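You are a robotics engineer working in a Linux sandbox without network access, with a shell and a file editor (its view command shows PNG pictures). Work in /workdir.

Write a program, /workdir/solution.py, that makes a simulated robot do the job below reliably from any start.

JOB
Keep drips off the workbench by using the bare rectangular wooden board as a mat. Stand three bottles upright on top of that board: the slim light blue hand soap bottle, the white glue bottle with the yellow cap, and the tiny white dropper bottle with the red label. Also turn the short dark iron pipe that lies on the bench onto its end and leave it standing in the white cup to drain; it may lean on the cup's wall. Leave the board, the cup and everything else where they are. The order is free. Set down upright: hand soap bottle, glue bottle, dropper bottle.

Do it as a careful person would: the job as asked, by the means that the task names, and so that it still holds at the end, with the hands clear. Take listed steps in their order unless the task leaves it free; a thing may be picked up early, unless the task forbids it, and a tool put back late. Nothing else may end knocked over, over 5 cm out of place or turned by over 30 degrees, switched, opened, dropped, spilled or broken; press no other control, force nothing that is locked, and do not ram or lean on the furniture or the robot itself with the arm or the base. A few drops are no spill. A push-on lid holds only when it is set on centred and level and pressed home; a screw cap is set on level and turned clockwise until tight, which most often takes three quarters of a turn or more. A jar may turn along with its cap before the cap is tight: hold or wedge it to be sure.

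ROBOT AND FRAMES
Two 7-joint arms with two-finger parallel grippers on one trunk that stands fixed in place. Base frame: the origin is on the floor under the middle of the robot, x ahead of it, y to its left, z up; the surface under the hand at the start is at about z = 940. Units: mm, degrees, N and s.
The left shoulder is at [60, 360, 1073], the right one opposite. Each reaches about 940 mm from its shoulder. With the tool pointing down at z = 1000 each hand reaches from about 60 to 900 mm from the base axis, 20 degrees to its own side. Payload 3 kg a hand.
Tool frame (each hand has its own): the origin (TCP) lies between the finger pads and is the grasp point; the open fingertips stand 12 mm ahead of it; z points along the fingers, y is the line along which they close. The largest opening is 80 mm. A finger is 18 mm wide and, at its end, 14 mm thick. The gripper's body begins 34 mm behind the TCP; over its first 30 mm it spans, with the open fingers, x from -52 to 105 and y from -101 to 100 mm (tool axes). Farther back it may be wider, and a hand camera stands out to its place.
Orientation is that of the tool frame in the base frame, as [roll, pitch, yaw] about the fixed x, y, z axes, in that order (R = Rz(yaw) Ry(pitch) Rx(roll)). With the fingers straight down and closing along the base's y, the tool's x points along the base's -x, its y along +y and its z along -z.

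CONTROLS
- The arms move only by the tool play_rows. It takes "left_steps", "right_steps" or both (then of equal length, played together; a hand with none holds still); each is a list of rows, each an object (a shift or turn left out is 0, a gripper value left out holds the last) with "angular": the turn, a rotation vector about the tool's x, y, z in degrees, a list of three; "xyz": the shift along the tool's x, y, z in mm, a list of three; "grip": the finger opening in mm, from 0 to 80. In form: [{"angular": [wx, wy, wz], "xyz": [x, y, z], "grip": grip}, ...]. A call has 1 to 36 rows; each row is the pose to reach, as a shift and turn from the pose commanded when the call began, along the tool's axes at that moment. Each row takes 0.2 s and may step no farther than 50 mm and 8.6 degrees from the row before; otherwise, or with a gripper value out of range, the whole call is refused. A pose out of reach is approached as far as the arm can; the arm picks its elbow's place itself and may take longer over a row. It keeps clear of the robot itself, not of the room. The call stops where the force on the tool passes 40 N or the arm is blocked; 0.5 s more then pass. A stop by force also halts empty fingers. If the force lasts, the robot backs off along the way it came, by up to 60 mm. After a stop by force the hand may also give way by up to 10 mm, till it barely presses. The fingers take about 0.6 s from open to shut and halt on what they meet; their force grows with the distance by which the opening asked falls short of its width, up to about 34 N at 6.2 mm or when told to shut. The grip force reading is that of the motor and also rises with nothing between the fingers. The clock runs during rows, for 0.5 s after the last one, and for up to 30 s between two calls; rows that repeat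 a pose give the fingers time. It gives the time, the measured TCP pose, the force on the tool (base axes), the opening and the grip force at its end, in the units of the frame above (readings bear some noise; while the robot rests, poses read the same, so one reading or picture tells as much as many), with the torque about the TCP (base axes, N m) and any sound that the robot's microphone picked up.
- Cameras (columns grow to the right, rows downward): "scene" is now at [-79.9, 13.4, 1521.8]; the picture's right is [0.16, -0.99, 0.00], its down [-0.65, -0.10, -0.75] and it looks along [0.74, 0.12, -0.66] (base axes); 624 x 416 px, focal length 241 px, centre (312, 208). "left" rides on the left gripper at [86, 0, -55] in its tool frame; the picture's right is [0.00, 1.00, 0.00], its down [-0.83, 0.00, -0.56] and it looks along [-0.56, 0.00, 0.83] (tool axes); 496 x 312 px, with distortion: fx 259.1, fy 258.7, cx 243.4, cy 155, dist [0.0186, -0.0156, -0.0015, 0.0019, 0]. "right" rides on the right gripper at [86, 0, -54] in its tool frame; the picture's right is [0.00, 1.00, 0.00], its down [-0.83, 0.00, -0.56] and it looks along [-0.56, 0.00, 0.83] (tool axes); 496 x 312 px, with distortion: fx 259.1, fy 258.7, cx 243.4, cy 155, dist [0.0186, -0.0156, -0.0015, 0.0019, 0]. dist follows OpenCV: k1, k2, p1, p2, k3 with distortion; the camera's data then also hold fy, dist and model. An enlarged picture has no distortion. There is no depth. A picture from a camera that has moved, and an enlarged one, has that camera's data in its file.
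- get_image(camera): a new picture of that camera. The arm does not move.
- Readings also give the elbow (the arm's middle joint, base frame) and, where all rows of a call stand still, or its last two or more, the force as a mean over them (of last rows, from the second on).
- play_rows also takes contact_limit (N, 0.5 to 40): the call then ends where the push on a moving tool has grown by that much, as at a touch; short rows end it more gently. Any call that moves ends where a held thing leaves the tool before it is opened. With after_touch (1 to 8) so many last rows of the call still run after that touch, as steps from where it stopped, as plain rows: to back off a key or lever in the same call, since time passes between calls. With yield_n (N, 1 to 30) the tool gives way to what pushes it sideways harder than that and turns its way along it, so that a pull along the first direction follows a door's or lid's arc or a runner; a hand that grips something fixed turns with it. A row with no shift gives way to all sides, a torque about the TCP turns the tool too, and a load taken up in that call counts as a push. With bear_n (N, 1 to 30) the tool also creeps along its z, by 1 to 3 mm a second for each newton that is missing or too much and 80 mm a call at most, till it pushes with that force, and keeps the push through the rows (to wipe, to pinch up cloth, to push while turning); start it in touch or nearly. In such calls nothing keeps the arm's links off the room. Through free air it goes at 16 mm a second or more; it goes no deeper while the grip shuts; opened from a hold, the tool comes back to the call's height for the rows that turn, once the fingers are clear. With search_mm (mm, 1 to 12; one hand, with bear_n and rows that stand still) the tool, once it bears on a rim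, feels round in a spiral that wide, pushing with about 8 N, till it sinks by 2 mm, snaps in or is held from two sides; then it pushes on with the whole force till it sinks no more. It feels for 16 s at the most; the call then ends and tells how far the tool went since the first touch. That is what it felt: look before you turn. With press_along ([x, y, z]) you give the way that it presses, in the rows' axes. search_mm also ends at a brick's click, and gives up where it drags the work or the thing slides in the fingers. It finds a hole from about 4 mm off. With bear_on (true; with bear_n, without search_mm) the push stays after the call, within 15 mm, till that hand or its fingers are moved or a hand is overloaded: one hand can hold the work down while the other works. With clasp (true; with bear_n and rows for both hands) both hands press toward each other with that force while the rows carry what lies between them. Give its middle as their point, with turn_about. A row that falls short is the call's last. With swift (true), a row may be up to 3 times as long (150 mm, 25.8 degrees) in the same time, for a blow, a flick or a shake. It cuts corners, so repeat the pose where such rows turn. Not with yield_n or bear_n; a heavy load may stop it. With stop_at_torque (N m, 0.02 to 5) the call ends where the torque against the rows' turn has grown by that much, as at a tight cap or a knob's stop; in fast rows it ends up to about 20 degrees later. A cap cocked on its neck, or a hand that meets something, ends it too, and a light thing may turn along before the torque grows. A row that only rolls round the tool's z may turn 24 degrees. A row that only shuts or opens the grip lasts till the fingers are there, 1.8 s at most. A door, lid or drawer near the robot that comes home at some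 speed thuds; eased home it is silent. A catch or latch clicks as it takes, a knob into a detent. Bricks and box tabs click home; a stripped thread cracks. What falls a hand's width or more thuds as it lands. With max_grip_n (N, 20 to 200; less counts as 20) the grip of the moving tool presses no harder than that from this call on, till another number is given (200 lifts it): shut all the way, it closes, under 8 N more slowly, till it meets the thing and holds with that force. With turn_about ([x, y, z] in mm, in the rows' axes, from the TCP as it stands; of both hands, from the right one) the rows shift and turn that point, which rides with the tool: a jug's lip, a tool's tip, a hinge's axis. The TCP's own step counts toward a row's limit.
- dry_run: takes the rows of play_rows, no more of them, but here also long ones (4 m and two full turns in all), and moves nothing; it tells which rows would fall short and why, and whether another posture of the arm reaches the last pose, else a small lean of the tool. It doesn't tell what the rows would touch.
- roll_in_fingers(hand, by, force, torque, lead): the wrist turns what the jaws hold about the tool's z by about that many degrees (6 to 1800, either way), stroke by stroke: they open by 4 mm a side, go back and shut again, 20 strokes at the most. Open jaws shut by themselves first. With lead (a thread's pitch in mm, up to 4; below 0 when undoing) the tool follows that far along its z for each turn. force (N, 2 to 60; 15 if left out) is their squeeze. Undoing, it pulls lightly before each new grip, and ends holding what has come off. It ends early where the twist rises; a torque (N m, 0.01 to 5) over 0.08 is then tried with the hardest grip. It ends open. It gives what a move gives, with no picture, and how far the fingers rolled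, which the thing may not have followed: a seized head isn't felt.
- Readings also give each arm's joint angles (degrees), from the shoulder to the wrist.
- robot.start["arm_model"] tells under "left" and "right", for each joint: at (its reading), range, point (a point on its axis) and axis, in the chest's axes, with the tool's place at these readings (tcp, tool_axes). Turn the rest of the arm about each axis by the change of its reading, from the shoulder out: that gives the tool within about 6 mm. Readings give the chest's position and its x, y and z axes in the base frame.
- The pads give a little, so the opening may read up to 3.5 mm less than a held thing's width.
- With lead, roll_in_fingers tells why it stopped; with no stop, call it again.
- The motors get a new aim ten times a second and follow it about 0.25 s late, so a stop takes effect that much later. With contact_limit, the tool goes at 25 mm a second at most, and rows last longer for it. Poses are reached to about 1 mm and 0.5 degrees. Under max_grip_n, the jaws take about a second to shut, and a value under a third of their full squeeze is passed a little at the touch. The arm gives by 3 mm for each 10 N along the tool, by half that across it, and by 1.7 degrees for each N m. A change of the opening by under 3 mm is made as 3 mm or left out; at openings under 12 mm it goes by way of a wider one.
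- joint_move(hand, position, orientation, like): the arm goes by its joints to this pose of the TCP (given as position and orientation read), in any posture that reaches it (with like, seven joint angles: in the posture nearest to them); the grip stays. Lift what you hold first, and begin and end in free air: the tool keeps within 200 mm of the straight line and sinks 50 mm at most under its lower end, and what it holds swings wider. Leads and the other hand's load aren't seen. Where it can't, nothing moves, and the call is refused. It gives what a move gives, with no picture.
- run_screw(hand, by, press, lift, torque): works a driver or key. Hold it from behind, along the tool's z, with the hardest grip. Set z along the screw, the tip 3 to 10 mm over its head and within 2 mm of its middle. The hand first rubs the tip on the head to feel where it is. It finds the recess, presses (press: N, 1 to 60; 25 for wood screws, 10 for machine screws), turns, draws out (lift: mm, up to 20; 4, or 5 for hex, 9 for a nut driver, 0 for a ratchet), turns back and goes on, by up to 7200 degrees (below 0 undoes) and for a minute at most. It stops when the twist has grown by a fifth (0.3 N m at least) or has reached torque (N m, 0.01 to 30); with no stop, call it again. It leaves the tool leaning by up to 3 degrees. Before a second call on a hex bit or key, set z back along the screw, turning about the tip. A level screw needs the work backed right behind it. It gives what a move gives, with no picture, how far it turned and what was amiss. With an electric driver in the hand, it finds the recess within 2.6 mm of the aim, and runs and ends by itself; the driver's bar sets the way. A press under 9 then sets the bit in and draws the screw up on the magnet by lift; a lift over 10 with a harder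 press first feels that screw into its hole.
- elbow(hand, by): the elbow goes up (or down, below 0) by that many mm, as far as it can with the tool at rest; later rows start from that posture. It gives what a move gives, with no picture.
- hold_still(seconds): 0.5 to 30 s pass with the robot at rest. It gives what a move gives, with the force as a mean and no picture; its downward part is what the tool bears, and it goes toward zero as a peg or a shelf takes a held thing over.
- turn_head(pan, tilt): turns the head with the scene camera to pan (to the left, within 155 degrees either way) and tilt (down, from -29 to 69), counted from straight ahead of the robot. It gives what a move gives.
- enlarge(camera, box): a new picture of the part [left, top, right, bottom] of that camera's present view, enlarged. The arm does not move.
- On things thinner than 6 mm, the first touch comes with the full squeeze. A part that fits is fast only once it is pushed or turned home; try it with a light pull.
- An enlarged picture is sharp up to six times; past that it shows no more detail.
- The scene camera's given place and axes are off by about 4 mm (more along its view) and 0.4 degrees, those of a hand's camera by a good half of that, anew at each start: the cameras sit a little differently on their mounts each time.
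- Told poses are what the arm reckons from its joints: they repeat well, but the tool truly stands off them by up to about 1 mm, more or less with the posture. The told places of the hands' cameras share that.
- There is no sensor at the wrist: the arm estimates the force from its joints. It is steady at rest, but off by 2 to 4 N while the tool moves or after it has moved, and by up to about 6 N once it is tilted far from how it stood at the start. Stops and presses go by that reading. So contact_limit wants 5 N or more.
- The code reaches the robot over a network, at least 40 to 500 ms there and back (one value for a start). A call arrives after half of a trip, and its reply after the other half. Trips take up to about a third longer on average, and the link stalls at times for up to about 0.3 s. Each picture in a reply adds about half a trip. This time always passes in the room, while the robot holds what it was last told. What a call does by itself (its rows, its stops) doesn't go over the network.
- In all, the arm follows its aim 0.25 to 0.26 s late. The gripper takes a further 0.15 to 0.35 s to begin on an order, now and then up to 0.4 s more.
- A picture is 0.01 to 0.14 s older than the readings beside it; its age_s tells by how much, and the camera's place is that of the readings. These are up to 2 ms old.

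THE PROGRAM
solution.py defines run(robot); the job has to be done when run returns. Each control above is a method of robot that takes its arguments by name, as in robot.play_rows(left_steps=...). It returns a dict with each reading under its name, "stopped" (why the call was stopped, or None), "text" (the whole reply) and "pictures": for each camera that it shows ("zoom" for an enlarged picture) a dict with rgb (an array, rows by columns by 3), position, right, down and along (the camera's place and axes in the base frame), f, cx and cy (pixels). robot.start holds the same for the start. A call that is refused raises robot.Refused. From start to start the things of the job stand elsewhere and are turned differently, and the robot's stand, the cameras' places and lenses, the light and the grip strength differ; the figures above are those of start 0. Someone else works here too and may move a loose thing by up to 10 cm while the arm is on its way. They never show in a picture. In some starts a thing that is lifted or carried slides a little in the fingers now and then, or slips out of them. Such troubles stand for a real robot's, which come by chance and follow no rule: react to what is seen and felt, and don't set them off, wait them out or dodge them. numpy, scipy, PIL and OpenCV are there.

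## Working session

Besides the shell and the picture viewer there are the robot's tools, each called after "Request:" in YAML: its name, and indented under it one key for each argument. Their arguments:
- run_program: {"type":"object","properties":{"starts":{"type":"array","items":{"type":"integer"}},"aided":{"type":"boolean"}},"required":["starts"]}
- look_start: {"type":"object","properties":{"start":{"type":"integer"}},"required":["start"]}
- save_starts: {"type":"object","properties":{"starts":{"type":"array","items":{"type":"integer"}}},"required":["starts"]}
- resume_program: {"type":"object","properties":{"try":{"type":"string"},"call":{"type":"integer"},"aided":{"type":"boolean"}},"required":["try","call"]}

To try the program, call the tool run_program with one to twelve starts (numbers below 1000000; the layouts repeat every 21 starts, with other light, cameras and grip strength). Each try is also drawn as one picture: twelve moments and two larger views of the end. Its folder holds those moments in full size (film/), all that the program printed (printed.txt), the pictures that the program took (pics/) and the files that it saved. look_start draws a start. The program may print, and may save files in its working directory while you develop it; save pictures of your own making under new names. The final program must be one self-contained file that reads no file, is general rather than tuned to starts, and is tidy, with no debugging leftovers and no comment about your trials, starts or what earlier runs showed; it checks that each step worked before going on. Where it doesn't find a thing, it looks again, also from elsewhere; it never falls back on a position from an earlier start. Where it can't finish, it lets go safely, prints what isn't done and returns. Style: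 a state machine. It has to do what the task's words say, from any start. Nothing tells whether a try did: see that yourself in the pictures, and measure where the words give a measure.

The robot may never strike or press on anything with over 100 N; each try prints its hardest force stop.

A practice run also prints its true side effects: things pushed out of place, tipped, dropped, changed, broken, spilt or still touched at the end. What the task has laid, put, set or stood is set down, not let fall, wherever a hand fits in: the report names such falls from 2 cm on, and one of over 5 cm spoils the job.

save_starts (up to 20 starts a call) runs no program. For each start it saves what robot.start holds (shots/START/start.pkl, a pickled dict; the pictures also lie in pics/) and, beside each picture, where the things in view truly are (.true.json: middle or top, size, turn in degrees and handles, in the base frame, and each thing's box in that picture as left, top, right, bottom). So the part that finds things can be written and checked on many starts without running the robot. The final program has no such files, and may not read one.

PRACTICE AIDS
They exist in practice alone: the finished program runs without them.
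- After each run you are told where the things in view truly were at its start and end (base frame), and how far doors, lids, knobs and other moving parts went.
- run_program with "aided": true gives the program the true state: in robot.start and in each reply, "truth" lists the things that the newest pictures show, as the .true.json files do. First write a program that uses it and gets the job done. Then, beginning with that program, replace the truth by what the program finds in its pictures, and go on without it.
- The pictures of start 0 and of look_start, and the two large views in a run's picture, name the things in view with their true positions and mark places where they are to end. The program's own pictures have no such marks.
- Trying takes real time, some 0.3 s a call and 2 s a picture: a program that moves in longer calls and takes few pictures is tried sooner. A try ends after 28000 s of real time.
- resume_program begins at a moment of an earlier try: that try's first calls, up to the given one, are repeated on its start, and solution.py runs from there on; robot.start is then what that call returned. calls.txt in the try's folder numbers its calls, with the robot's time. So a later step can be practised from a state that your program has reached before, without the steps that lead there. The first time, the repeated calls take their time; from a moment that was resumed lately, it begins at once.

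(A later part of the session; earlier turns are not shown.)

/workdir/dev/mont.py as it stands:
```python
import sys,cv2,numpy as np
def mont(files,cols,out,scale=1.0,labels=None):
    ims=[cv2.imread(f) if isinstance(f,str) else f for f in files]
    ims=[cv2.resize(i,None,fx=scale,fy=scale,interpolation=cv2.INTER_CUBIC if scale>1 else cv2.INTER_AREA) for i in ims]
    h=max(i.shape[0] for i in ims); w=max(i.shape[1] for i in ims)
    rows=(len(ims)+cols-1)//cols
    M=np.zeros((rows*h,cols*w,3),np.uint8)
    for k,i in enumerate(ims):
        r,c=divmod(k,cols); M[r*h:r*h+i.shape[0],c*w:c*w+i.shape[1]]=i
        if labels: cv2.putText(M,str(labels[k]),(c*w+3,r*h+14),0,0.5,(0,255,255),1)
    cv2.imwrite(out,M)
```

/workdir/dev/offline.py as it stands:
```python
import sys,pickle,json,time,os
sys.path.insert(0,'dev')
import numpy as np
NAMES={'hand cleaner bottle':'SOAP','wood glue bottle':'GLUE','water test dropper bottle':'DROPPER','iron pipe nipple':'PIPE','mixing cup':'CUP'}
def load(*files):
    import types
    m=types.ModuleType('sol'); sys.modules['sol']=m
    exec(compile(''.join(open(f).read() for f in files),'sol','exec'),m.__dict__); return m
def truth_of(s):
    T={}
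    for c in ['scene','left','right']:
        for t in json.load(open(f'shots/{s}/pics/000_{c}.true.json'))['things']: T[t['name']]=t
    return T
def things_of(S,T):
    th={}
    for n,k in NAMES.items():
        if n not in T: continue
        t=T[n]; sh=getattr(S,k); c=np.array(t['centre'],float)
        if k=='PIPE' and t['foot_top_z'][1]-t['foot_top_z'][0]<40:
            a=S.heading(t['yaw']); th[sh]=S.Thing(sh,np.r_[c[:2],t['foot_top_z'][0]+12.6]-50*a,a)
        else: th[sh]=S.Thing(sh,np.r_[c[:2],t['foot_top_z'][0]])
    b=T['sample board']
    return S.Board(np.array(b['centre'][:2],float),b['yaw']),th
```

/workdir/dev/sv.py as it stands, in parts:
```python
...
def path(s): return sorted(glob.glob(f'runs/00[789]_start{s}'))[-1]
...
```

Request:
run_program:
  starts: [106,107,108,109,110,111]

```text
start 106: the program ran to its end; ended at 578 s after 361 calls; force stops 0; side effects: none; picture: runs/026_start106/film.png
truly, at the start (base frame, mm): hand cleaner bottle middle [721.0, 295.0, 1035.0], turned -96.0 degrees; sample board middle [659.0, -101.0, 959.0], turned 157.0 degrees; wood glue bottle middle [759.0, -320.0, 1025.0], turned -158.0 degrees; water test dropper bottle middle [735.0, 144.0, 985.0], turned 97.0 degrees; iron pipe nipple middle [797.0, 234.0, 953.0], turned 84.0 degrees; mixing cup middle [632.0, -364.0, 988.0], turned -99.0 degrees
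truly, at the end (base frame, mm): hand cleaner bottle middle [593.0, -107.0, 1073.0], turned -95.0 degrees; sample board middle [659.0, -101.0, 959.0], turned 157.0 degrees; wood glue bottle middle [704.0, -154.0, 1063.0], turned -160.0 degrees; water test dropper bottle middle [621.0, -52.0, 1023.0], turned 98.0 degrees; iron pipe nipple middle [629.0, -359.0, 994.0], turned -5.0 degrees; mixing cup middle [631.0, -361.0, 988.0], turned -100.0 degrees; shop rag middle [714.0, 434.0, 960.0], its own corners [[648.0, 512.0, 943.0], [635.0, 406.0, 947.0], [715.0, 327.0, 947.0], [781.0, 482.0, 943.0]], 39% lying open; screwdriver middle [600.0, 582.0, 953.0], turned -86.0 degrees; torch gas knob middle [904.0, 492.0, 1225.0], turned to 0.0 degrees (shut 0.0, open 120.0); cutting oil can middle [810.0, 521.0, 1030.0], turned -80.0 degrees; leak finder can middle [830.0, 480.0, 1025.0], turned -100.0 degrees
truly, parts that move: torch gas knob turns from 0 (shut) to 120 (open) degrees: 0 at the start, 0 to 0 on the way, 0 at the end
Done.

start 107: the program ran to its end; ended at 886 s after 527 calls; force stops 0; side effects: none; picture: runs/026_start107/film.png
truly, at the start (base frame, mm): hand cleaner bottle middle [812.0, 250.0, 1035.0], turned -141.0 degrees; sample board middle [719.0, -79.0, 959.0], turned 89.0 degrees; wood glue bottle middle [608.0, -138.0, 1025.0], turned 52.0 degrees; water test dropper bottle middle [753.0, 81.0, 985.0], turned 174.0 degrees; iron pipe nipple middle [672.0, 214.0, 953.0], turned -117.0 degrees; mixing cup middle [709.0, -371.0, 988.0], turned -36.0 degrees
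truly, at the end (base frame, mm): hand cleaner bottle middle [751.0, -22.0, 1073.0], turned -136.0 degrees; sample board middle [719.0, -79.0, 959.0], turned 89.0 degrees; wood glue bottle middle [749.0, -143.0, 1063.0], turned 53.0 degrees; water test dropper bottle middle [691.0, -18.0, 1023.0], turned -171.0 degrees; iron pipe nipple middle [707.0, -369.0, 994.0], turned -45.0 degrees; mixing cup middle [709.0, -371.0, 988.0], turned -36.0 degrees; shop rag middle [714.0, 434.0, 960.0], its own corners [[648.0, 512.0, 943.0], [635.0, 406.0, 947.0], [715.0, 327.0, 947.0], [781.0, 482.0, 943.0]], 39% lying open; screwdriver middle [600.0, 582.0, 953.0], turned -86.0 degrees; torch gas knob middle [904.0, 492.0, 1225.0], turned to 0.0 degrees (shut 0.0, open 120.0); cutting oil can middle [810.0, 521.0, 1030.0], turned -80.0 degrees; leak finder can middle [830.0, 480.0, 1025.0], turned -100.0 degrees
truly, parts that move: torch gas knob turns from 0 (shut) to 120 (open) degrees: 0 at the start, 0 to 0 on the way, 0 at the end; heater cold valve turns from 0 (shut) to 90 (open) degrees: 90 at the start, 90 to 90 on the way, 90 at the end; heater hot valve turns from 0 (shut) to 90 (open) degrees: 90 at the start, 90 to 90 on the way, 90 at the end
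align: the iron pipe is not where it was
carry: stopped in row 7 (left hand): the held thing left the tool; the commanded pose is now the measured one
carry: stopped in row 6 (left hand): the held thing left the tool; the commanded pose is now the measured one
Done.

start 108: the program ran to its end; ended at 745 s after 410 calls; force stops 0; side effects: none; picture: runs/026_start108/film.png
truly, at the start (base frame, mm): hand cleaner bottle middle [810.0, 242.0, 1035.0], turned 15.0 degrees; sample board middle [713.0, -63.0, 959.0], turned 99.0 degrees; wood glue bottle middle [758.0, -355.0, 1025.0], turned -77.0 degrees; water test dropper bottle middle [754.0, 100.0, 985.0], turned -78.0 degrees; iron pipe nipple middle [571.0, 66.0, 953.0], turned -92.0 degrees; mixing cup middle [662.0, -376.0, 988.0], turned -172.0 degrees
truly, at the end (base frame, mm): hand cleaner bottle middle [736.0, -3.0, 1073.0], turned 0.0 degrees; sample board middle [713.0, -63.0, 959.0], turned 98.0 degrees; wood glue bottle middle [755.0, -119.0, 1063.0], turned -79.0 degrees; water test dropper bottle middle [677.0, -9.0, 1023.0], turned -77.0 degrees; iron pipe nipple middle [660.0, -375.0, 994.0], turned 15.0 degrees; mixing cup middle [662.0, -376.0, 988.0], turned -172.0 degrees; shop rag middle [714.0, 434.0, 960.0], its own corners [[648.0, 512.0, 943.0], [635.0, 406.0, 947.0], [715.0, 327.0, 947.0], [781.0, 483.0, 943.0]], 39% lying open; screwdriver middle [600.0, 582.0, 953.0], turned -86.0 degrees; torch gas knob middle [904.0, 493.0, 1225.0], turned to 0.0 degrees (shut 0.0, open 120.0); cutting oil can middle [810.0, 521.0, 1030.0], turned -80.0 degrees
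truly, parts that move: torch gas knob turns from 0 (shut) to 120 (open) degrees: 0 at the start, 0 to 0 on the way, 0 at the end; heater hot valve turns from 0 (shut) to 90 (open) degrees: 90 at the start, 90 to 90 on the way, 90 at the end; heater cold valve turns from 0 (shut) to 90 (open) degrees: 90 at the start, 90 to 90 on the way, 90 at the end
align: the iron pipe is not where it was
Done.

start 109: the program ran to its end; ended at 832 s after 423 calls; force stops 0; side effects: none; picture: runs/026_start109/film.png
truly, at the start (base frame, mm): hand cleaner bottle middle [934.0, 370.0, 1035.0], turned 179.0 degrees; sample board middle [699.0, -7.0, 959.0], turned 100.0 degrees; wood glue bottle middle [940.0, -89.0, 1025.0], turned 77.0 degrees; water test dropper bottle middle [698.0, 259.0, 985.0], turned 35.0 degrees; iron pipe nipple middle [816.0, 297.0, 953.0], turned 42.0 degrees; mixing cup middle [660.0, -401.0, 988.0], turned 143.0 degrees
truly, at the end (base frame, mm): hand cleaner bottle middle [721.0, 57.0, 1073.0], turned 179.0 degrees; sample board middle [699.0, -7.0, 959.0], turned 100.0 degrees; wood glue bottle middle [745.0, -58.0, 1063.0], turned 98.0 degrees; water test dropper bottle middle [660.0, 46.0, 1023.0], turned 35.0 degrees; iron pipe nipple middle [658.0, -401.0, 994.0], turned 84.0 degrees; mixing cup middle [660.0, -401.0, 988.0], turned 143.0 degrees; shop rag middle [714.0, 484.0, 960.0], its own corners [[648.0, 562.0, 943.0], [635.0, 456.0, 947.0], [715.0, 377.0, 947.0], [781.0, 533.0, 943.0]], 39% lying open; torch gas knob middle [904.0, 543.0, 1225.0], turned to 0.0 degrees (shut 0.0, open 120.0)
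truly, parts that move: torch gas knob turns from 0 (shut) to 120 (open) degrees: 0 at the start, 0 to 0 on the way, 0 at the end; heater hot valve turns from 0 (shut) to 90 (open) degrees: 90 at the start, 90 to 90 on the way, 90 at the end; heater cold valve turns from 0 (shut) to 90 (open) degrees: 90 at the start, 90 to 90 on the way, 90 at the end
lift: stopped in row 5 (right hand): the held thing left the tool; the commanded pose is now the measured one
Done.

start 110: the program ran to its end; ended at 661 s after 362 calls; force stops 0; side effects: none; picture: runs/026_start110/film.png
truly, at the start (base frame, mm): hand cleaner bottle middle [889.0, 273.0, 1035.0], turned 133.0 degrees; sample board middle [772.0, -56.0, 959.0], turned 86.0 degrees; wood glue bottle middle [812.0, -311.0, 1025.0], turned 169.0 degrees; water test dropper bottle middle [666.0, 150.0, 985.0], turned 38.0 degrees; iron pipe nipple middle [800.0, 276.0, 953.0], turned 23.0 degrees; mixing cup middle [675.0, -356.0, 988.0], turned -58.0 degrees
truly, at the end (base frame, mm): hand cleaner bottle middle [803.0, 3.0, 1073.0], turned 103.0 degrees; sample board middle [772.0, -56.0, 959.0], turned 86.0 degrees; wood glue bottle middle [801.0, -118.0, 1063.0], turned 169.0 degrees; water test dropper bottle middle [745.0, 4.0, 1023.0], turned 38.0 degrees; iron pipe nipple middle [667.0, -353.0, 994.0], turned -177.0 degrees; mixing cup middle [673.0, -355.0, 988.0], turned -58.0 degrees; shop rag middle [764.0, 434.0, 960.0], its own corners [[698.0, 512.0, 943.0], [685.0, 406.0, 947.0], [765.0, 327.0, 947.0], [831.0, 483.0, 943.0]], 39% lying open; screwdriver middle [650.0, 582.0, 953.0], turned -86.0 degrees; torch gas knob middle [954.0, 493.0, 1225.0], turned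 to 0.0 degrees (shut 0.0, open 120.0); cutting oil can middle [860.0, 521.0, 1030.0], turned -80.0 degrees
truly, parts that move: torch gas knob turns from 0 (shut) to 120 (open) degrees: 0 at the start, 0 to 0 on the way, 0 at the end; heater hot valve turns from 0 (shut) to 90 (open) degrees: 90 at the start, 90 to 90 on the way, 90 at the end; heater cold valve turns from 0 (shut) to 90 (open) degrees: 90 at the start, 90 to 90 on the way, 90 at the end
Done.

start 111: the program ran to its end; ended at 683 s after 362 calls; force stops 0; side effects: none; picture: runs/026_start111/film.png
truly, at the start (base frame, mm): hand cleaner bottle middle [716.0, 253.0, 1035.0], turned -52.0 degrees; sample board middle [686.0, -43.0, 959.0], turned -124.0 degrees; wood glue bottle middle [610.0, -251.0, 1025.0], turned 118.0 degrees; water test dropper bottle middle [594.0, 270.0, 985.0], turned 167.0 degrees; iron pipe nipple middle [674.0, 170.0, 953.0], turned 22.0 degrees; mixing cup middle [678.0, -412.0, 988.0], turned -121.0 degrees; green tape roll middle [970.0, 90.0, 1199.0], turned -90.0 degrees; shop rag middle [714.0, 484.0, 960.0], its own corners [[648.0, 562.0, 943.0], [635.0, 456.0, 947.0], [715.0, 377.0, 947.0], [781.0, 532.0, 943.0]], 39% lying open; torch gas knob middle [904.0, 542.0, 1225.0], turned to 0.0 degrees (shut 0.0, open 120.0); spa filter box middle [970.0, 180.0, 1057.0], turned -90.0 degrees
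truly, at the end (base frame, mm): hand cleaner bottle middle [745.0, -10.0, 1073.0], turned -38.0 degrees; sample board middle [686.0, -43.0, 959.0], turned -124.0 degrees; wood glue bottle middle [682.0, -112.0, 1063.0], turned 118.0 degrees; water test dropper bottle middle [694.0, 23.0, 1023.0], turned 167.0 degrees; iron pipe nipple middle [676.0, -410.0, 994.0], turned -132.0 degrees; mixing cup middle [677.0, -411.0, 988.0], turned -121.0 degrees; shop rag middle [714.0, 484.0, 960.0], its own corners [[648.0, 562.0, 943.0], [635.0, 456.0, 947.0], [715.0, 377.0, 947.0], [781.0, 532.0, 943.0]], 39% lying open; torch gas knob middle [904.0, 542.0, 1225.0], turned to 0.0 degrees (shut 0.0, open 120.0)
truly, parts that move: torch gas knob turns from 0 (shut) to 120 (open) degrees: 0 at the start, 0 to 0 on the way, 0 at the end
Done.
```

View /workdir/runs/026_start107/film.png

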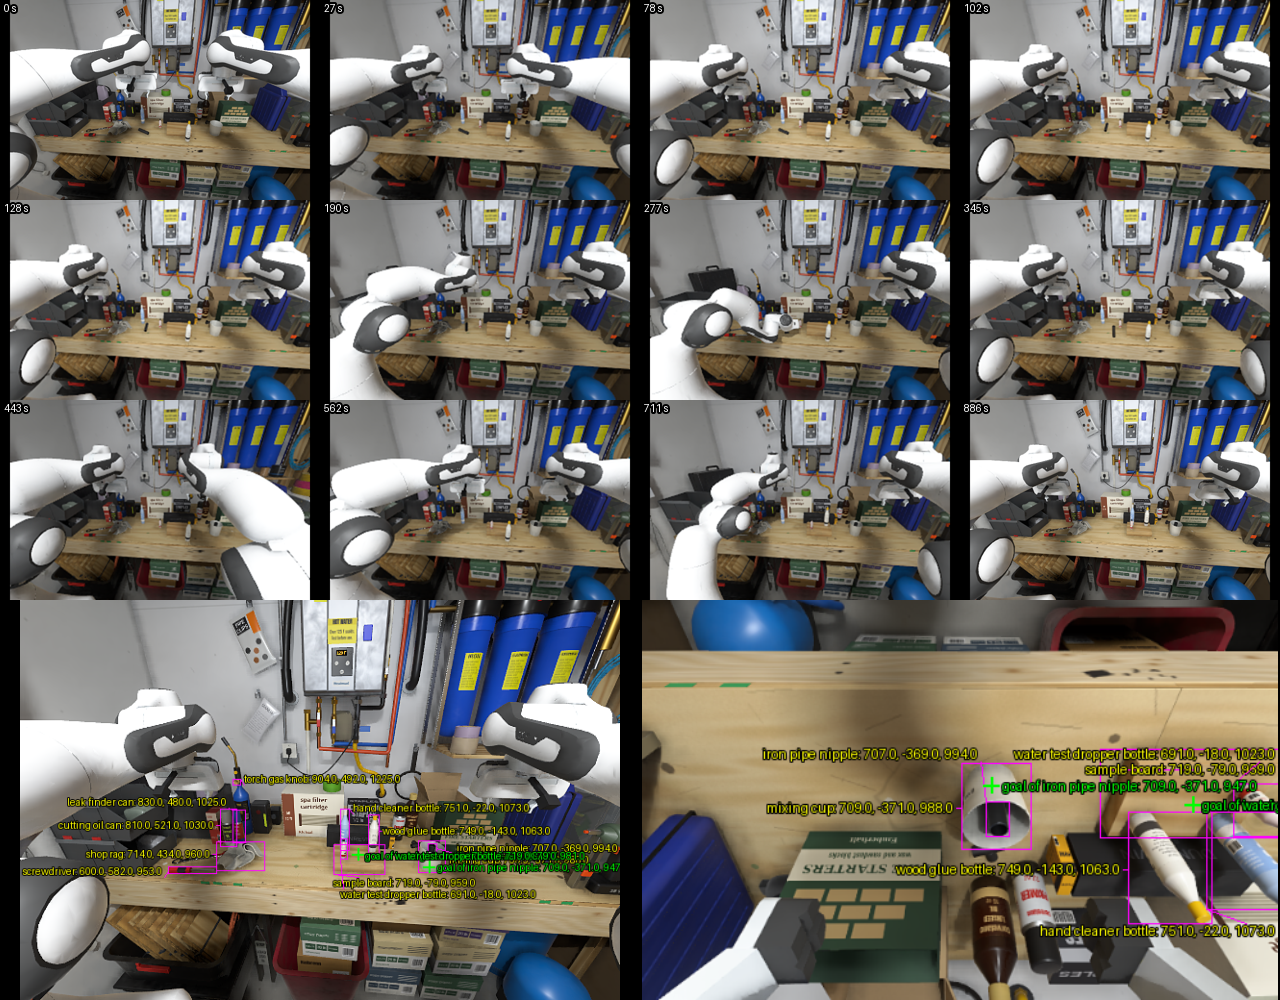

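```bash
cd /workdir; df -h /workdir | tail -1
```

```text
/dev/vda        252G  6.8G   75G   9% /
```

Request:
run_program:
  starts: [112,113,114,115,116,117,118,119]

```text
start 112: the program ran to its end; ended at 870 s after 415 calls; force stops 0; side effects: none; picture: runs/027_start112/film.png
truly, at the start (base frame, mm): hand cleaner bottle middle [775.0, 192.0, 1035.0], turned -174.0 degrees; sample board middle [693.0, -26.0, 959.0], turned 88.0 degrees; wood glue bottle middle [674.0, -437.0, 1025.0], turned -109.0 degrees; water test dropper bottle middle [824.0, 119.0, 985.0], turned -14.0 degrees; iron pipe nipple middle [746.0, 268.0, 953.0], turned 30.0 degrees; mixing cup middle [713.0, -297.0, 988.0], turned 65.0 degrees; shop rag middle [714.0, 434.0, 960.0], its own corners [[648.0, 512.0, 943.0], [635.0, 406.0, 947.0], [715.0, 327.0, 947.0], [781.0, 483.0, 943.0]], 39% lying open; leak finder can middle [830.0, 480.0, 1025.0], turned -100.0 degrees; cutting oil can middle [810.0, 521.0, 1030.0], turned -80.0 degrees; laser level middle [940.0, 403.0, 1025.0], turned -90.0 degrees; propane torch middle [930.0, 500.0, 1186.0], turned -90.0 degrees; emery cloth pack middle [850.0, 588.0, 1025.0], turned -90.0 degrees; spa filter box middle [970.0, 130.0, 1057.0], turned -90.0 degrees; green tape roll middle [970.0, 40.0, 1199.0], turned -90.0 degrees; combination wrench middle [690.0, 600.0, 944.0], turned -70.0 degrees; screwdriver middle [600.0, 582.0, 953.0], turned -86.0 degrees
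truly, at the end (base frame, mm): hand cleaner bottle middle [728.0, 31.0, 1073.0], turned 157.0 degrees; sample board middle [693.0, -26.0, 959.0], turned 88.0 degrees; wood glue bottle middle [723.0, -90.0, 1063.0], turned -110.0 degrees; water test dropper bottle middle [664.0, 31.0, 1023.0], turned -89.0 degrees; iron pipe nipple middle [710.0, -296.0, 994.0], turned 172.0 degrees; mixing cup middle [712.0, -297.0, 988.0], turned 65.0 degrees; shop rag middle [714.0, 434.0, 960.0], its own corners [[648.0, 512.0, 943.0], [635.0, 406.0, 947.0], [715.0, 327.0, 947.0], [781.0, 483.0, 943.0]], 39% lying open; screwdriver middle [600.0, 582.0, 953.0], turned -86.0 degrees; torch gas knob middle [904.0, 493.0, 1225.0], turned to 0.0 degrees (shut 0.0, open 120.0); torch igniter button middle [911.0, 493.0, 1270.0], slid to -0.0 (shut 0.0, open 4.0); cutting oil can middle [810.0, 521.0, 1030.0], turned -80.0 degrees
truly, parts that move: torch gas knob turns from 0 (shut) to 120 (open) degrees: 0 at the start, 0 to 0 on the way, 0 at the end; torch igniter button slides from 0 (shut) to 4 (open) mm: -0 at the start, -0 to -0 on the way, -0 at the end
lift: stopped in row 5 (left hand): the held thing left the tool; the commanded pose is now the measured one
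Done.

start 113: the program ran to its end; ended at 836 s after 467 calls; force stops 0; side effects: none; picture: runs/027_start113/film.png
truly, at the start (base frame, mm): hand cleaner bottle middle [741.0, 272.0, 1035.0], turned 39.0 degrees; sample board middle [675.0, -65.0, 959.0], turned -88.0 degrees; wood glue bottle middle [628.0, -381.0, 1025.0], turned 37.0 degrees; water test dropper bottle middle [835.0, 208.0, 985.0], turned -162.0 degrees; iron pipe nipple middle [672.0, 142.0, 953.0], turned -46.0 degrees; mixing cup middle [738.0, -287.0, 988.0], turned -146.0 degrees; fuse pack middle [851.0, -244.0, 982.0], turned -90.0 degrees; primer spray can middle [915.0, -288.0, 1035.0], turned -90.0 degrees; iron tee middle [853.0, -363.0, 951.0], turned -70.0 degrees; drain auger box middle [851.0, -86.0, 982.0], turned -90.0 degrees; shop rag middle [714.0, 434.0, 960.0], its own corners [[648.0, 512.0, 943.0], [635.0, 406.0, 947.0], [715.0, 327.0, 947.0], [781.0, 482.0, 943.0]], 39% lying open; linseed oil bottle middle [970.0, -356.0, 1050.0], turned -90.0 degrees; torch gas knob middle [904.0, 492.0, 1225.0], turned to 0.0 degrees (shut 0.0, open 120.0)
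truly, at the end (base frame, mm): hand cleaner bottle middle [710.0, -4.0, 1073.0], turned 10.0 degrees; sample board middle [675.0, -65.0, 959.0], turned -88.0 degrees; wood glue bottle middle [708.0, -122.0, 1063.0], turned 34.0 degrees; water test dropper bottle middle [646.0, -5.0, 1023.0], turned -168.0 degrees; iron pipe nipple middle [737.0, -286.0, 994.0], turned -74.0 degrees; mixing cup middle [738.0, -287.0, 988.0], turned -146.0 degrees; shop rag middle [714.0, 434.0, 960.0], its own corners [[648.0, 512.0, 943.0], [635.0, 406.0, 947.0], [715.0, 327.0, 947.0], [781.0, 482.0, 943.0]], 39% lying open; screwdriver middle [600.0, 582.0, 953.0], turned -86.0 degrees; torch gas knob middle [904.0, 492.0, 1225.0], turned to 0.0 degrees (shut 0.0, open 120.0); cutting oil can middle [810.0, 521.0, 1030.0], turned -80.0 degrees
truly, parts that move: torch gas knob turns from 0 (shut) to 120 (open) degrees: 0 at the start, 0 to 0 on the way, 0 at the end
lift: stopped in row 5 (left hand): the held thing left the tool; the commanded pose is now the measured one
Done.

start 114: the program ran to its end; ended at 596 s after 362 calls; force stops 0; side effects: none; picture: runs/027_start114/film.png
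truly, at the start (base frame, mm): hand cleaner bottle middle [864.0, 133.0, 1035.0], turned -163.0 degrees; sample board middle [701.0, -52.0, 959.0], turned -129.0 degrees; wood glue bottle middle [801.0, -264.0, 1025.0], turned -151.0 degrees; water test dropper bottle middle [857.0, 65.0, 985.0], turned 152.0 degrees; iron pipe nipple middle [750.0, 172.0, 953.0], turned -120.0 degrees; mixing cup middle [781.0, -438.0, 988.0], turned -6.0 degrees
truly, at the end (base frame, mm): hand cleaner bottle middle [766.0, -24.0, 1073.0], turned -151.0 degrees; sample board middle [701.0, -52.0, 959.0], turned -129.0 degrees; wood glue bottle middle [688.0, -119.0, 1063.0], turned -152.0 degrees; water test dropper bottle middle [720.0, 14.0, 1023.0], turned -155.0 degrees; iron pipe nipple middle [780.0, -437.0, 994.0], turned 125.0 degrees; mixing cup middle [781.0, -438.0, 988.0], turned -6.0 degrees; screwdriver middle [650.0, 532.0, 953.0], turned -86.0 degrees; shop rag middle [764.0, 384.0, 960.0], its own corners [[698.0, 462.0, 943.0], [685.0, 356.0, 947.0], [765.0, 277.0, 947.0], [831.0, 432.0, 943.0]], 39% lying open; combination wrench middle [740.0, 550.0, 944.0], turned -70.0 degrees; cutting oil can middle [860.0, 471.0, 1030.0], turned -80.0 degrees; torch gas knob middle [954.0, 442.0, 1225.0], turned to 0.0 degrees (shut 0.0, open 120.0)
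truly, parts that move: torch igniter button slides from 0 (shut) to 4 (open) mm: -0 at the start, -0 to -0 on the way, -0 at the end; torch gas knob turns from 0 (shut) to 120 (open) degrees: 0 at the start, 0 to 0 on the way, 0 at the end; heater cold valve turns from 0 (shut) to 90 (open) degrees: 90 at the start, 90 to 90 on the way, 90 at the end; heater hot valve turns from 0 (shut) to 90 (open) degrees: 90 at the start, 90 to 90 on the way, 90 at the end
Done.

start 115: the program ran to its end; ended at 711 s after 359 calls; force stops 0; side effects: none; picture: runs/027_start115/film.png
truly, at the start (base frame, mm): hand cleaner bottle middle [802.0, 242.0, 1035.0], turned -119.0 degrees; sample board middle [623.0, 85.0, 959.0], turned 97.0 degrees; wood glue bottle middle [773.0, -365.0, 1025.0], turned 54.0 degrees; water test dropper bottle middle [850.0, 101.0, 985.0], turned 34.0 degrees; iron pipe nipple middle [664.0, 260.0, 953.0], turned -116.0 degrees; mixing cup middle [661.0, -362.0, 988.0], turned 37.0 degrees; fuse pack middle [851.0, -244.0, 982.0], turned -90.0 degrees; primer spray can middle [915.0, -288.0, 1035.0], turned -90.0 degrees
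truly, at the end (base frame, mm): hand cleaner bottle middle [652.0, 150.0, 1073.0], turned -148.0 degrees; sample board middle [623.0, 85.0, 959.0], turned 97.0 degrees; wood glue bottle middle [664.0, 29.0, 1063.0], turned 53.0 degrees; water test dropper bottle middle [590.0, 141.0, 1023.0], turned 34.0 degrees; iron pipe nipple middle [660.0, -361.0, 994.0], turned -177.0 degrees; mixing cup middle [661.0, -362.0, 988.0], turned 37.0 degrees; shop rag middle [714.0, 434.0, 960.0], its own corners [[648.0, 512.0, 943.0], [635.0, 406.0, 947.0], [715.0, 327.0, 947.0], [781.0, 482.0, 943.0]], 39% lying open; screwdriver middle [600.0, 582.0, 953.0], turned -86.0 degrees; torch gas knob middle [904.0, 492.0, 1225.0], turned to 0.0 degrees (shut 0.0, open 120.0); cutting oil can middle [810.0, 521.0, 1030.0], turned -80.0 degrees
truly, parts that move: torch gas knob turns from 0 (shut) to 120 (open) degrees: 0 at the start, 0 to 0 on the way, 0 at the end
Done.

start 116: the program ran to its end; ended at 652 s after 411 calls; force stops 0; side effects: none; picture: runs/027_start116/film.png
truly, at the start (base frame, mm): hand cleaner bottle middle [918.0, 224.0, 1035.0], turned -173.0 degrees; sample board middle [723.0, -60.0, 959.0], turned -146.0 degrees; wood glue bottle middle [797.0, -288.0, 1025.0], turned -72.0 degrees; water test dropper bottle middle [767.0, 194.0, 985.0], turned 144.0 degrees; iron pipe nipple middle [752.0, 246.0, 953.0], turned -2.0 degrees; mixing cup middle [659.0, -339.0, 988.0], turned -138.0 degrees
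truly, at the end (base frame, mm): hand cleaner bottle middle [759.0, 0.0, 1073.0], turned 142.0 degrees; sample board middle [723.0, -60.0, 959.0], turned -145.0 degrees; wood glue bottle middle [791.0, -58.0, 1063.0], turned -70.0 degrees; water test dropper bottle middle [660.0, -71.0, 1023.0], turned 139.0 degrees; iron pipe nipple middle [658.0, -339.0, 994.0], turned -69.0 degrees; mixing cup middle [658.0, -339.0, 988.0], turned -139.0 degrees; shop rag middle [764.0, 484.0, 960.0], its own corners [[698.0, 562.0, 943.0], [685.0, 456.0, 947.0], [765.0, 377.0, 947.0], [831.0, 533.0, 943.0]], 39% lying open
truly, parts that move: torch gas knob turns from 0 (shut) to 120 (open) degrees: 0 at the start, 0 to 0 on the way, 0 at the end; heater hot valve turns from 0 (shut) to 90 (open) degrees: 90 at the start, 90 to 90 on the way, 90 at the end; heater cold valve turns from 0 (shut) to 90 (open) degrees: 90 at the start, 90 to 90 on the way, 90 at the end
carry: stopped in row 11 (left hand): the held thing left the tool; the commanded pose is now the measured one
carry: stopped in row 7 (left hand): the held thing left the tool; the commanded pose is now the measured one
Done.

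start 117: the program ran to its end; ended at 860 s after 516 calls; force stops 0; side effects: none; picture: runs/027_start117/film.png
truly, at the start (base frame, mm): hand cleaner bottle middle [375.0, 298.0, 1035.0], turned -124.0 degrees; sample board middle [363.0, 29.0, 959.0], turned -100.0 degrees; wood glue bottle middle [419.0, -392.0, 1025.0], turned 88.0 degrees; water test dropper bottle middle [449.0, 313.0, 985.0], turned -120.0 degrees; iron pipe nipple middle [437.0, 223.0, 953.0], turned -151.0 degrees; mixing cup middle [271.0, -209.0, 988.0], turned -109.0 degrees; green tape roll middle [620.0, 90.0, 1199.0], turned -90.0 degrees; torch igniter button middle [561.0, 542.0, 1270.0], slid to -0.0 (shut 0.0, open 4.0); water heater cord middle [796.0, 127.0, 1312.0]; torch gas knob middle [554.0, 542.0, 1225.0], turned to 0.0 degrees (shut 0.0, open 120.0); heater hot valve middle [759.0, 166.0, 1490.0], turned to 90.0 degrees (shut 0.0, open 90.0); spa filter box middle [620.0, 180.0, 1057.0], turned -90.0 degrees; primer spray can middle [565.0, -238.0, 1035.0], turned -90.0 degrees; heater cold valve middle [759.0, 88.0, 1458.0], turned to 90.0 degrees (shut 0.0, open 90.0); linseed oil bottle middle [620.0, -306.0, 1050.0], turned -90.0 degrees; laser level middle [590.0, 453.0, 1025.0], turned -90.0 degrees
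truly, at the end (base frame, mm): hand cleaner bottle middle [402.0, -28.0, 1073.0], turned -115.0 degrees; sample board middle [363.0, 29.0, 959.0], turned -100.0 degrees; wood glue bottle middle [408.0, 82.0, 1063.0], turned -163.0 degrees; water test dropper bottle middle [344.0, 93.0, 1023.0], turned -128.0 degrees; iron pipe nipple middle [270.0, -208.0, 994.0], turned 47.0 degrees; mixing cup middle [271.0, -209.0, 988.0], turned -109.0 degrees; torch gas knob middle [554.0, 542.0, 1225.0], turned to 0.0 degrees (shut 0.0, open 120.0); leak finder can middle [480.0, 530.0, 1025.0], turned -100.0 degrees; cutting oil can middle [460.0, 571.0, 1030.0], turned -80.0 degrees; fire starter box middle [514.0, -514.0, 1045.0], turned -90.0 degrees; packing tape roll middle [678.0, -514.0, 1386.0], turned -90.0 degrees; propane torch middle [580.0, 550.0, 1186.0], turned -90.0 degrees; shop rag middle [364.0, 484.0, 960.0], its own corners [[298.0, 562.0, 943.0], [285.0, 456.0, 947.0], [365.0, 377.0, 947.0], [431.0, 532.0, 943.0]], 39% lying open; clear tape roll middle [678.0, -513.0, 1444.0], turned -90.0 degrees; laser level middle [590.0, 453.0, 1025.0], turned -90.0 degrees; emery cloth pack middle [500.0, 638.0, 1025.0], turned -90.0 degrees
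truly, parts that move: torch igniter button slides from 0 (shut) to 4 (open) mm: -0 at the start, -0 to -0 on the way, -0 at the end; torch gas knob turns from 0 (shut) to 120 (open) degrees: 0 at the start, 0 to 0 on the way, 0 at the end; heater hot valve turns from 0 (shut) to 90 (open) degrees: 90 at the start, 90 to 90 on the way, 90 at the end; heater cold valve turns from 0 (shut) to 90 (open) degrees: 90 at the start, 90 to 90 on the way, 90 at the end
align: the glue bottle is not where it was
align: the glue bottle is not where it was
align: the glue bottle is not where it was
Done.

start 118: the program ran to its end; ended at 654 s after 364 calls; force stops 0; side effects: none; picture: runs/027_start118/film.png
truly, at the start (base frame, mm): hand cleaner bottle middle [734.0, 259.0, 1035.0], turned 135.0 degrees; sample board middle [642.0, -17.0, 959.0], turned 89.0 degrees; wood glue bottle middle [936.0, -203.0, 1025.0], turned -88.0 degrees; water test dropper bottle middle [790.0, 113.0, 985.0], turned -77.0 degrees; iron pipe nipple middle [736.0, 158.0, 953.0], turned -5.0 degrees; mixing cup middle [624.0, -284.0, 988.0], turned -178.0 degrees; shop rag middle [714.0, 434.0, 960.0], its own corners [[648.0, 512.0, 943.0], [635.0, 406.0, 947.0], [715.0, 327.0, 947.0], [781.0, 482.0, 943.0]], 39% lying open; green tape roll middle [970.0, 40.0, 1199.0], turned -90.0 degrees; torch gas knob middle [904.0, 492.0, 1225.0], turned to 0.0 degrees (shut 0.0, open 120.0); leak finder can middle [830.0, 480.0, 1025.0], turned -100.0 degrees; spa filter box middle [970.0, 130.0, 1057.0], turned -90.0 degrees; fuse pack middle [851.0, -244.0, 982.0], turned -90.0 degrees; cutting oil can middle [810.0, 521.0, 1030.0], turned -80.0 degrees; drain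 auger box middle [851.0, -86.0, 982.0], turned -90.0 degrees
truly, at the end (base frame, mm): hand cleaner bottle middle [614.0, -14.0, 1073.0], turned 135.0 degrees; sample board middle [642.0, -17.0, 959.0], turned 89.0 degrees; wood glue bottle middle [617.0, 44.0, 1063.0], turned -118.0 degrees; water test dropper bottle middle [613.0, -79.0, 1023.0], turned -76.0 degrees; iron pipe nipple middle [623.0, -282.0, 994.0], turned 100.0 degrees; mixing cup middle [624.0, -284.0, 988.0], turned -178.0 degrees; shop rag middle [714.0, 434.0, 960.0], its own corners [[648.0, 512.0, 943.0], [635.0, 406.0, 947.0], [715.0, 327.0, 947.0], [781.0, 482.0, 943.0]], 39% lying open; screwdriver middle [600.0, 582.0, 953.0], turned -86.0 degrees; torch gas knob middle [904.0, 492.0, 1225.0], turned to 0.0 degrees (shut 0.0, open 120.0); cutting oil can middle [810.0, 521.0, 1030.0], turned -80.0 degrees
truly, parts that move: torch gas knob turns from 0 (shut) to 120 (open) degrees: 0 at the start, 0 to 0 on the way, 0 at the end; heater cold valve turns from 0 (shut) to 90 (open) degrees: 90 at the start, 90 to 90 on the way, 90 at the end
Done.

start 119: the program ran to its end; ended at 611 s after 361 calls; force stops 0; side effects: none; picture: runs/027_start119/film.png
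truly, at the start (base frame, mm): hand cleaner bottle middle [852.0, 98.0, 1035.0], turned 88.0 degrees; sample board middle [681.0, -141.0, 959.0], turned 87.0 degrees; wood glue bottle middle [662.0, -299.0, 1025.0], turned 147.0 degrees; water test dropper bottle middle [579.0, 189.0, 985.0], turned 37.0 degrees; iron pipe nipple middle [794.0, 249.0, 953.0], turned 168.0 degrees; mixing cup middle [721.0, -428.0, 988.0], turned 66.0 degrees; shop rag middle [714.0, 434.0, 960.0], its own corners [[648.0, 512.0, 943.0], [635.0, 406.0, 947.0], [715.0, 327.0, 947.0], [781.0, 483.0, 943.0]], 39% lying open; torch gas knob middle [904.0, 493.0, 1225.0], turned to 0.0 degrees (shut 0.0, open 120.0); green tape roll middle [970.0, 40.0, 1199.0], turned -90.0 degrees; leak finder can middle [830.0, 480.0, 1025.0], turned -100.0 degrees
truly, at the end (base frame, mm): hand cleaner bottle middle [710.0, -82.0, 1073.0], turned 58.0 degrees; sample board middle [681.0, -141.0, 959.0], turned 87.0 degrees; wood glue bottle middle [710.0, -199.0, 1063.0], turned 147.0 degrees; water test dropper bottle middle [653.0, -79.0, 1023.0], turned 37.0 degrees; iron pipe nipple middle [717.0, -429.0, 994.0], turned -133.0 degrees; mixing cup middle [721.0, -428.0, 988.0], turned 66.0 degrees; shop rag middle [714.0, 434.0, 960.0], its own corners [[648.0, 512.0, 943.0], [635.0, 406.0, 947.0], [715.0, 327.0, 947.0], [781.0, 483.0, 943.0]], 39% lying open; screwdriver middle [600.0, 582.0, 953.0], turned -86.0 degrees; torch gas knob middle [904.0, 493.0, 1225.0], turned to 0.0 degrees (shut 0.0, open 120.0); cutting oil can middle [810.0, 521.0, 1030.0], turned -80.0 degrees
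truly, parts that move: torch gas knob turns from 0 (shut) to 120 (open) degrees: 0 at the start, 0 to 0 on the way, 0 at the end; heater cold valve turns from 0 (shut) to 90 (open) degrees: 90 at the start, 90 to 90 on the way, 90 at the end; heater hot valve turns from 0 (shut) to 90 (open) degrees: 90 at the start, 90 to 90 on the way, 90 at the end
Done.
```

```bash
cd /workdir; ls runs/027_start117/pics | head -4; ls runs/027_start117/pics | wc -l; python3 - <<'E'
import json,glob,os
L=[l.split() for l in open('runs/027_start117/calls.txt') if l[0].isdigit()]
single=[L[i][:2] for i in range(1,len(L)-1) if L[i][3]=='get_image' and L[i-1][3]!='get_image' and L[i+1][3]!='get_image']
print(single)
for f in sorted(glob.glob('runs/027_start117/pics/*.json')):
    d=json.load(open(f))
    if 'true' not in f and d['position'][2]<1330: print(os.path.basename(f),[round(x) for x in d['position']],[round(x,2) for x in d['along']])
E
```

```text
000_left.json
000_left.png
000_right.json
000_right.png
480
[['62', '83.9'], ['121', '180.0'], ['180', '277.1'], ['242', '395.2'], ['252', '415.9'], ['308', '518.6'], ['359', '614.2'], ['410', '698.8'], ['461', '794.9']]
072_left.json [396, 347, 1143] [0.35, -0.2, -0.91]
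141_left.json [290, 300, 1229] [0.57, 0.0, -0.82]
206_left.json [313, 156, 1045] [0.71, 0.4, -0.58]
274_left.json [269, 264, 1140] [0.4, -0.4, -0.83]
285_left.json [211, -143, 1204] [0.4, -0.4, -0.83]
344_right.json [424, -403, 1236] [-0.04, 0.06, -1.0]
398_right.json [427, -401, 1236] [-0.05, 0.05, -1.0]
451_right.json [451, -410, 1232] [-0.21, 0.12, -0.97]
504_right.json [357, -285, 1173] [0.41, -0.7, -0.58]
```

```bash
cd /workdir; python3 - <<'E'
import cv2,numpy as np
ims=[cv2.resize(cv2.imread(f'runs/027_start117/pics/{n}_right.png'),None,fx=1.5,fy=1.5,interpolation=cv2.INTER_CUBIC) for n in (344,398,451,504)]
cv2.imwrite('dev/m1.png',np.vstack([np.hstack(ims[:2]),np.hstack(ims[2:])]))
E
cat runs/027_start117/pics/344_right.json; ls runs/027_start117/pics | sed -n 1,12p
```

```text
{"position": [423.8, -402.9, 1235.9], "right": [-0.8659, -0.5002, -0.0006], "down": [-0.4989, 0.8636, 0.0721], "along": [-0.0355, 0.0627, -0.9974], "f": 259.1, "cx": 243.4, "cy": 155.0, "fy": 258.7, "dist": [0.0186, -0.0156, -0.0015, 0.0019, 0], "model": "radial", "age_s": 0.08}000_left.json
000_left.png
000_right.json
000_right.png
000_scene.json
000_scene.png
002_left.json
002_left.png
003_right.json
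003_right.png
006_left.json
006_left.png
```

View /workdir/dev/m1.png

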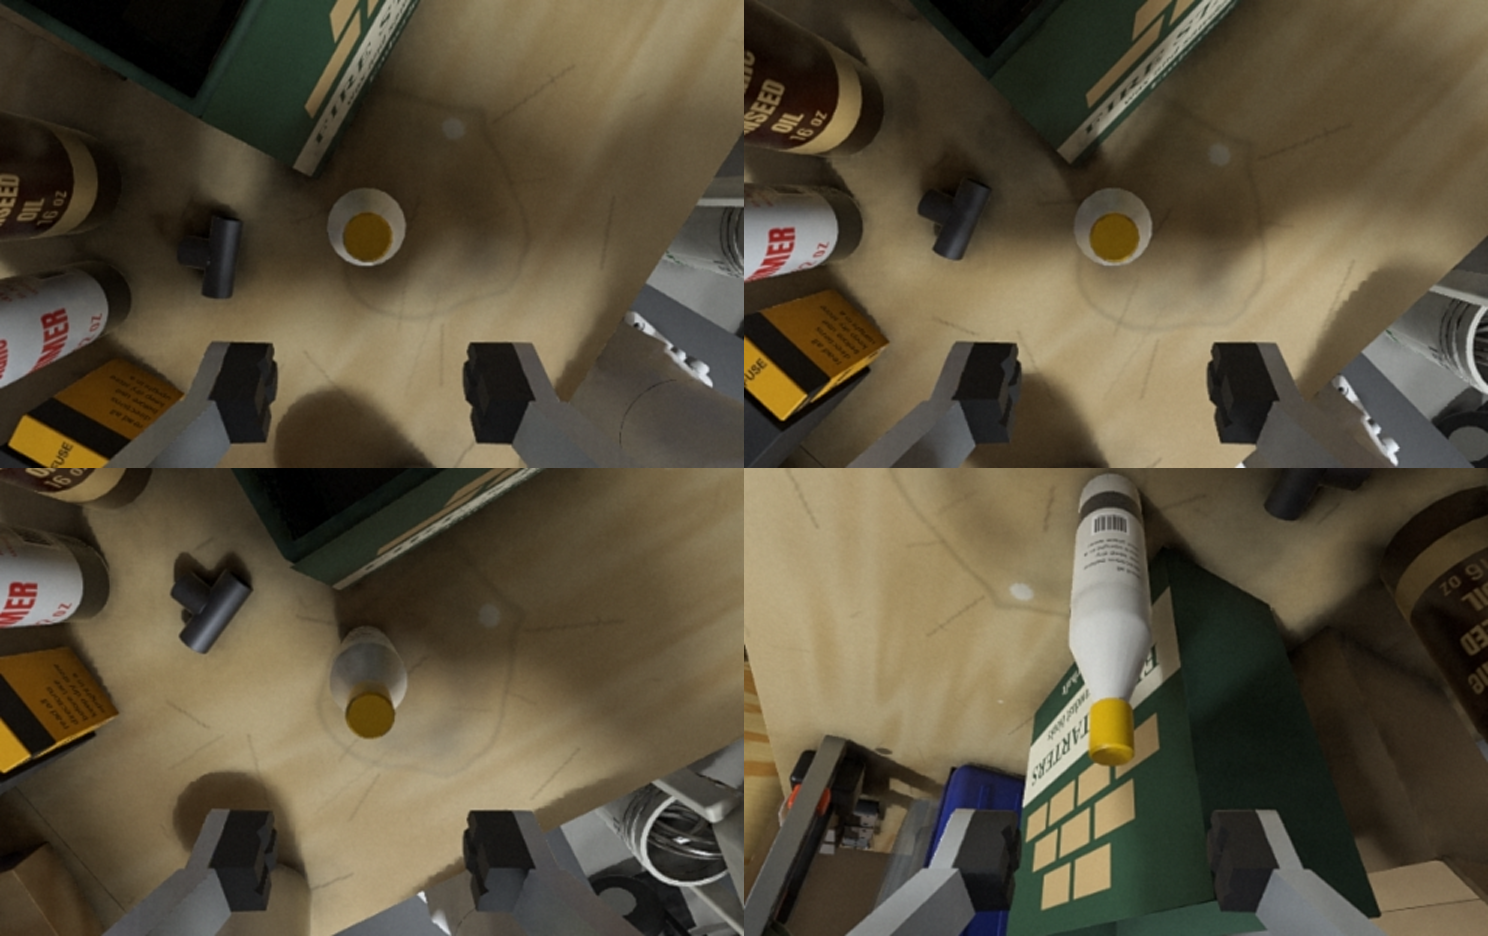

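```bash
cd /workdir; export OMP_NUM_THREADS=1 OPENBLAS_NUM_THREADS=1; cat dev/looktest.py; ls -la runs/*/rec.pkl | awk '{print $9,int($5/1e6)}' | tr '\n' ' '; cat dev/sv.py | head -40
```

```text
import sys; sys.path.insert(0,'dev')
from data import *
S=loadS(); np.set_printoptions(precision=1,suppress=True); ims=[]
def score(thing,v,across):
    tr=S.grid(np.arange(-42,43,3),np.arange(-42,43,3),[0]); f=S.close_fits(thing,v,across,tr,3.5); n=(f*(np.abs(tr)<=(9,9,0)).all(1)).max()
    return n,n/f.max()
for run in sys.argv[1:]:
    R=rec(run); E=R['rec']; out=run[4:]
    for i,e in enumerate(E):
        cup=e[0] in('inspect','carry') and len(e)>6 and e[6][1]=='cup'
        if e[0]!='align' and not cup: continue
        v,rig=view(S,R,e); S.sort_colours(v,R['casts'][e[1]]); pose=rig.poses[e[1]]
        th=[thing(S,t) for n,t in e[4].items() if n in NM and (n=='mixing cup')==cup]
        ahead=S.backed(pose,-70)[:3]; tr=min(th,key=lambda t:t.distance(ahead))
        if cup:
            v.hide(S.Thing(S.PIPE,e[6][2],e[6][3]).in_base(pose).points(24)); d=S.cup_seen_close(tr,v)
            out+=f' |CUP {d and (d.foot-tr.foot)[:2]}'; continue
        ac=S.tool_axes(pose)[:,1]; al=np.cross(ac,S.UP)
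        if not tr.upright: tr=max((tr,tr.reversed(),tr.turned(90),tr.turned(-90)),key=lambda t:score(t,v,ac)[0])
        f=lambda d: score(S.Thing(tr.shape,tr.foot+d,tr.axis),v,ac)
        sc=np.array([f(d*al) for d in (-3,0,3)]).min(0); t=S.seen_close(S.Thing(tr.shape,tr.foot+3*ac+3*al,tr.axis),v,ac)
        bad=[d for d in (25,40,70) for a in np.arange(0,360,45.) if S.seen_close(S.Thing(tr.shape,tr.foot+d*S.heading(a+S.azimuth(ac)),tr.axis),v,ac)]
        out+=f' |{tr.shape.name[:1]}{"" if tr.upright else "L"} {100*sc[0]:.0f} r{100*sc[1]:.0f} '+('NONE' if t is None else f'e{(t.middle-tr.middle)@ac:.1f}')+(f' bad{bad}' if bad else '')
    print(out)
runs/010_start0/rec.pkl 140 runs/010_start4/rec.pkl 144 runs/011_start22/rec.pkl 181 runs/011_start25/rec.pkl 154 runs/011_start33/rec.pkl 71 runs/011_start34/rec.pkl 170 runs/013_start25/rec.pkl 139 runs/013_start33/rec.pkl 152 runs/013_start38/rec.pkl 126 runs/013_start55/rec.pkl 160 runs/014_start64/rec.pkl 77 runs/014_start67/rec.pkl 89 runs/014_start73/rec.pkl 122 runs/014_start76/rec.pkl 77 runs/014_start77/rec.pkl 77 runs/014_start82/rec.pkl 77 runs/015_start63/rec.pkl 89 runs/015_start65/rec.pkl 203 runs/015_start68/rec.pkl 137 runs/015_start70/rec.pkl 297 runs/015_start74/rec.pkl 113 runs/015_start75/rec.pkl 89 runs/019_start105/rec.pkl 194 runs/025_start105/rec.pkl 78 import sys; sys.path.insert(0,'dev')
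from offline import *
import glob,cv2
from mont import mont
def loadS(extra=()):
    return load(*[f for f in sorted(glob.glob('src/[a-z]_*.py'))],*extra)
def path(s): return sorted(glob.glob(f'runs/00[789]_start{s}'))[-1]
class Fake:
    def __init__(s,start): s.start=start
    def get_image(s,camera): return {'pictures':{camera:s.pic}}
def survey(S,s,redo=False):
    o=pickle.load(open(path(s)+'/survey.pkl','rb'))
    f=Fake(o['start']); rig=S.Rig(f); V=[]
    for cam,pic,reading in o['views']:
        rig.note(reading); f.pic=pic; V.append(rig.look(cam))
    c=f'cache/z{s}.pkl'
    if os.path.exists(c) and not redo:
        E,Z=pickle.load(open(c,'rb')); V=V[:24]
        for v,z in zip(V,Z): v.surface=z.astype('f4')/32; v.mount(E[v.camera])
    else:
        E={h:S.mounting_error([v for v in V if v.camera==h],o['xe']+70) for h in S.HANDS}; V=V[:24]
        for v in V: v.mount(E[v.camera])
        for h in S.HANDS: S.measure_surfaces([v for v in V if v.camera==h])
        pickle.dump((E,np.array([np.rint(v.surface*32) for v in V]).astype('u2')),open(c,'wb'))
    o['E']=E
    return o,V,rig
def show(M,T=None,s=2):
    H=M.heights; x0,y0=M.origin; c=4.
    im=cv2.applyColorMap(np.clip((H-920)*255/300,0,255).astype('u1'),cv2.COLORMAP_TURBO)
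    im=cv2.resize(im,None,fx=s,fy=s,interpolation=0)
    for t in (T or {}).values():
        if 'size' in t:
            b=cv2.boxPoints(((t['centre'][0],t['centre'][1]),tuple(t['size'][:2]),t['yaw']))
            q=np.c_[((b[:,1]-y0)/c+.5)*s,((b[:,0]-x0)/c+.5)*s]
            cv2.polylines(im,[np.round(q).astype('i4')],True,(255,255,255),1)
    return np.ascontiguousarray(im[::-1,::-1])
if __name__=='__main__':
    S=loadS()
    for s in map(int,sys.argv[1:]):
        t=time.time(); o,V,rig=survey(S,s,True); print(s,o['E']['left'].round(2),o['E']['right'].round(2),round(time.time()-t),flush=True)
```

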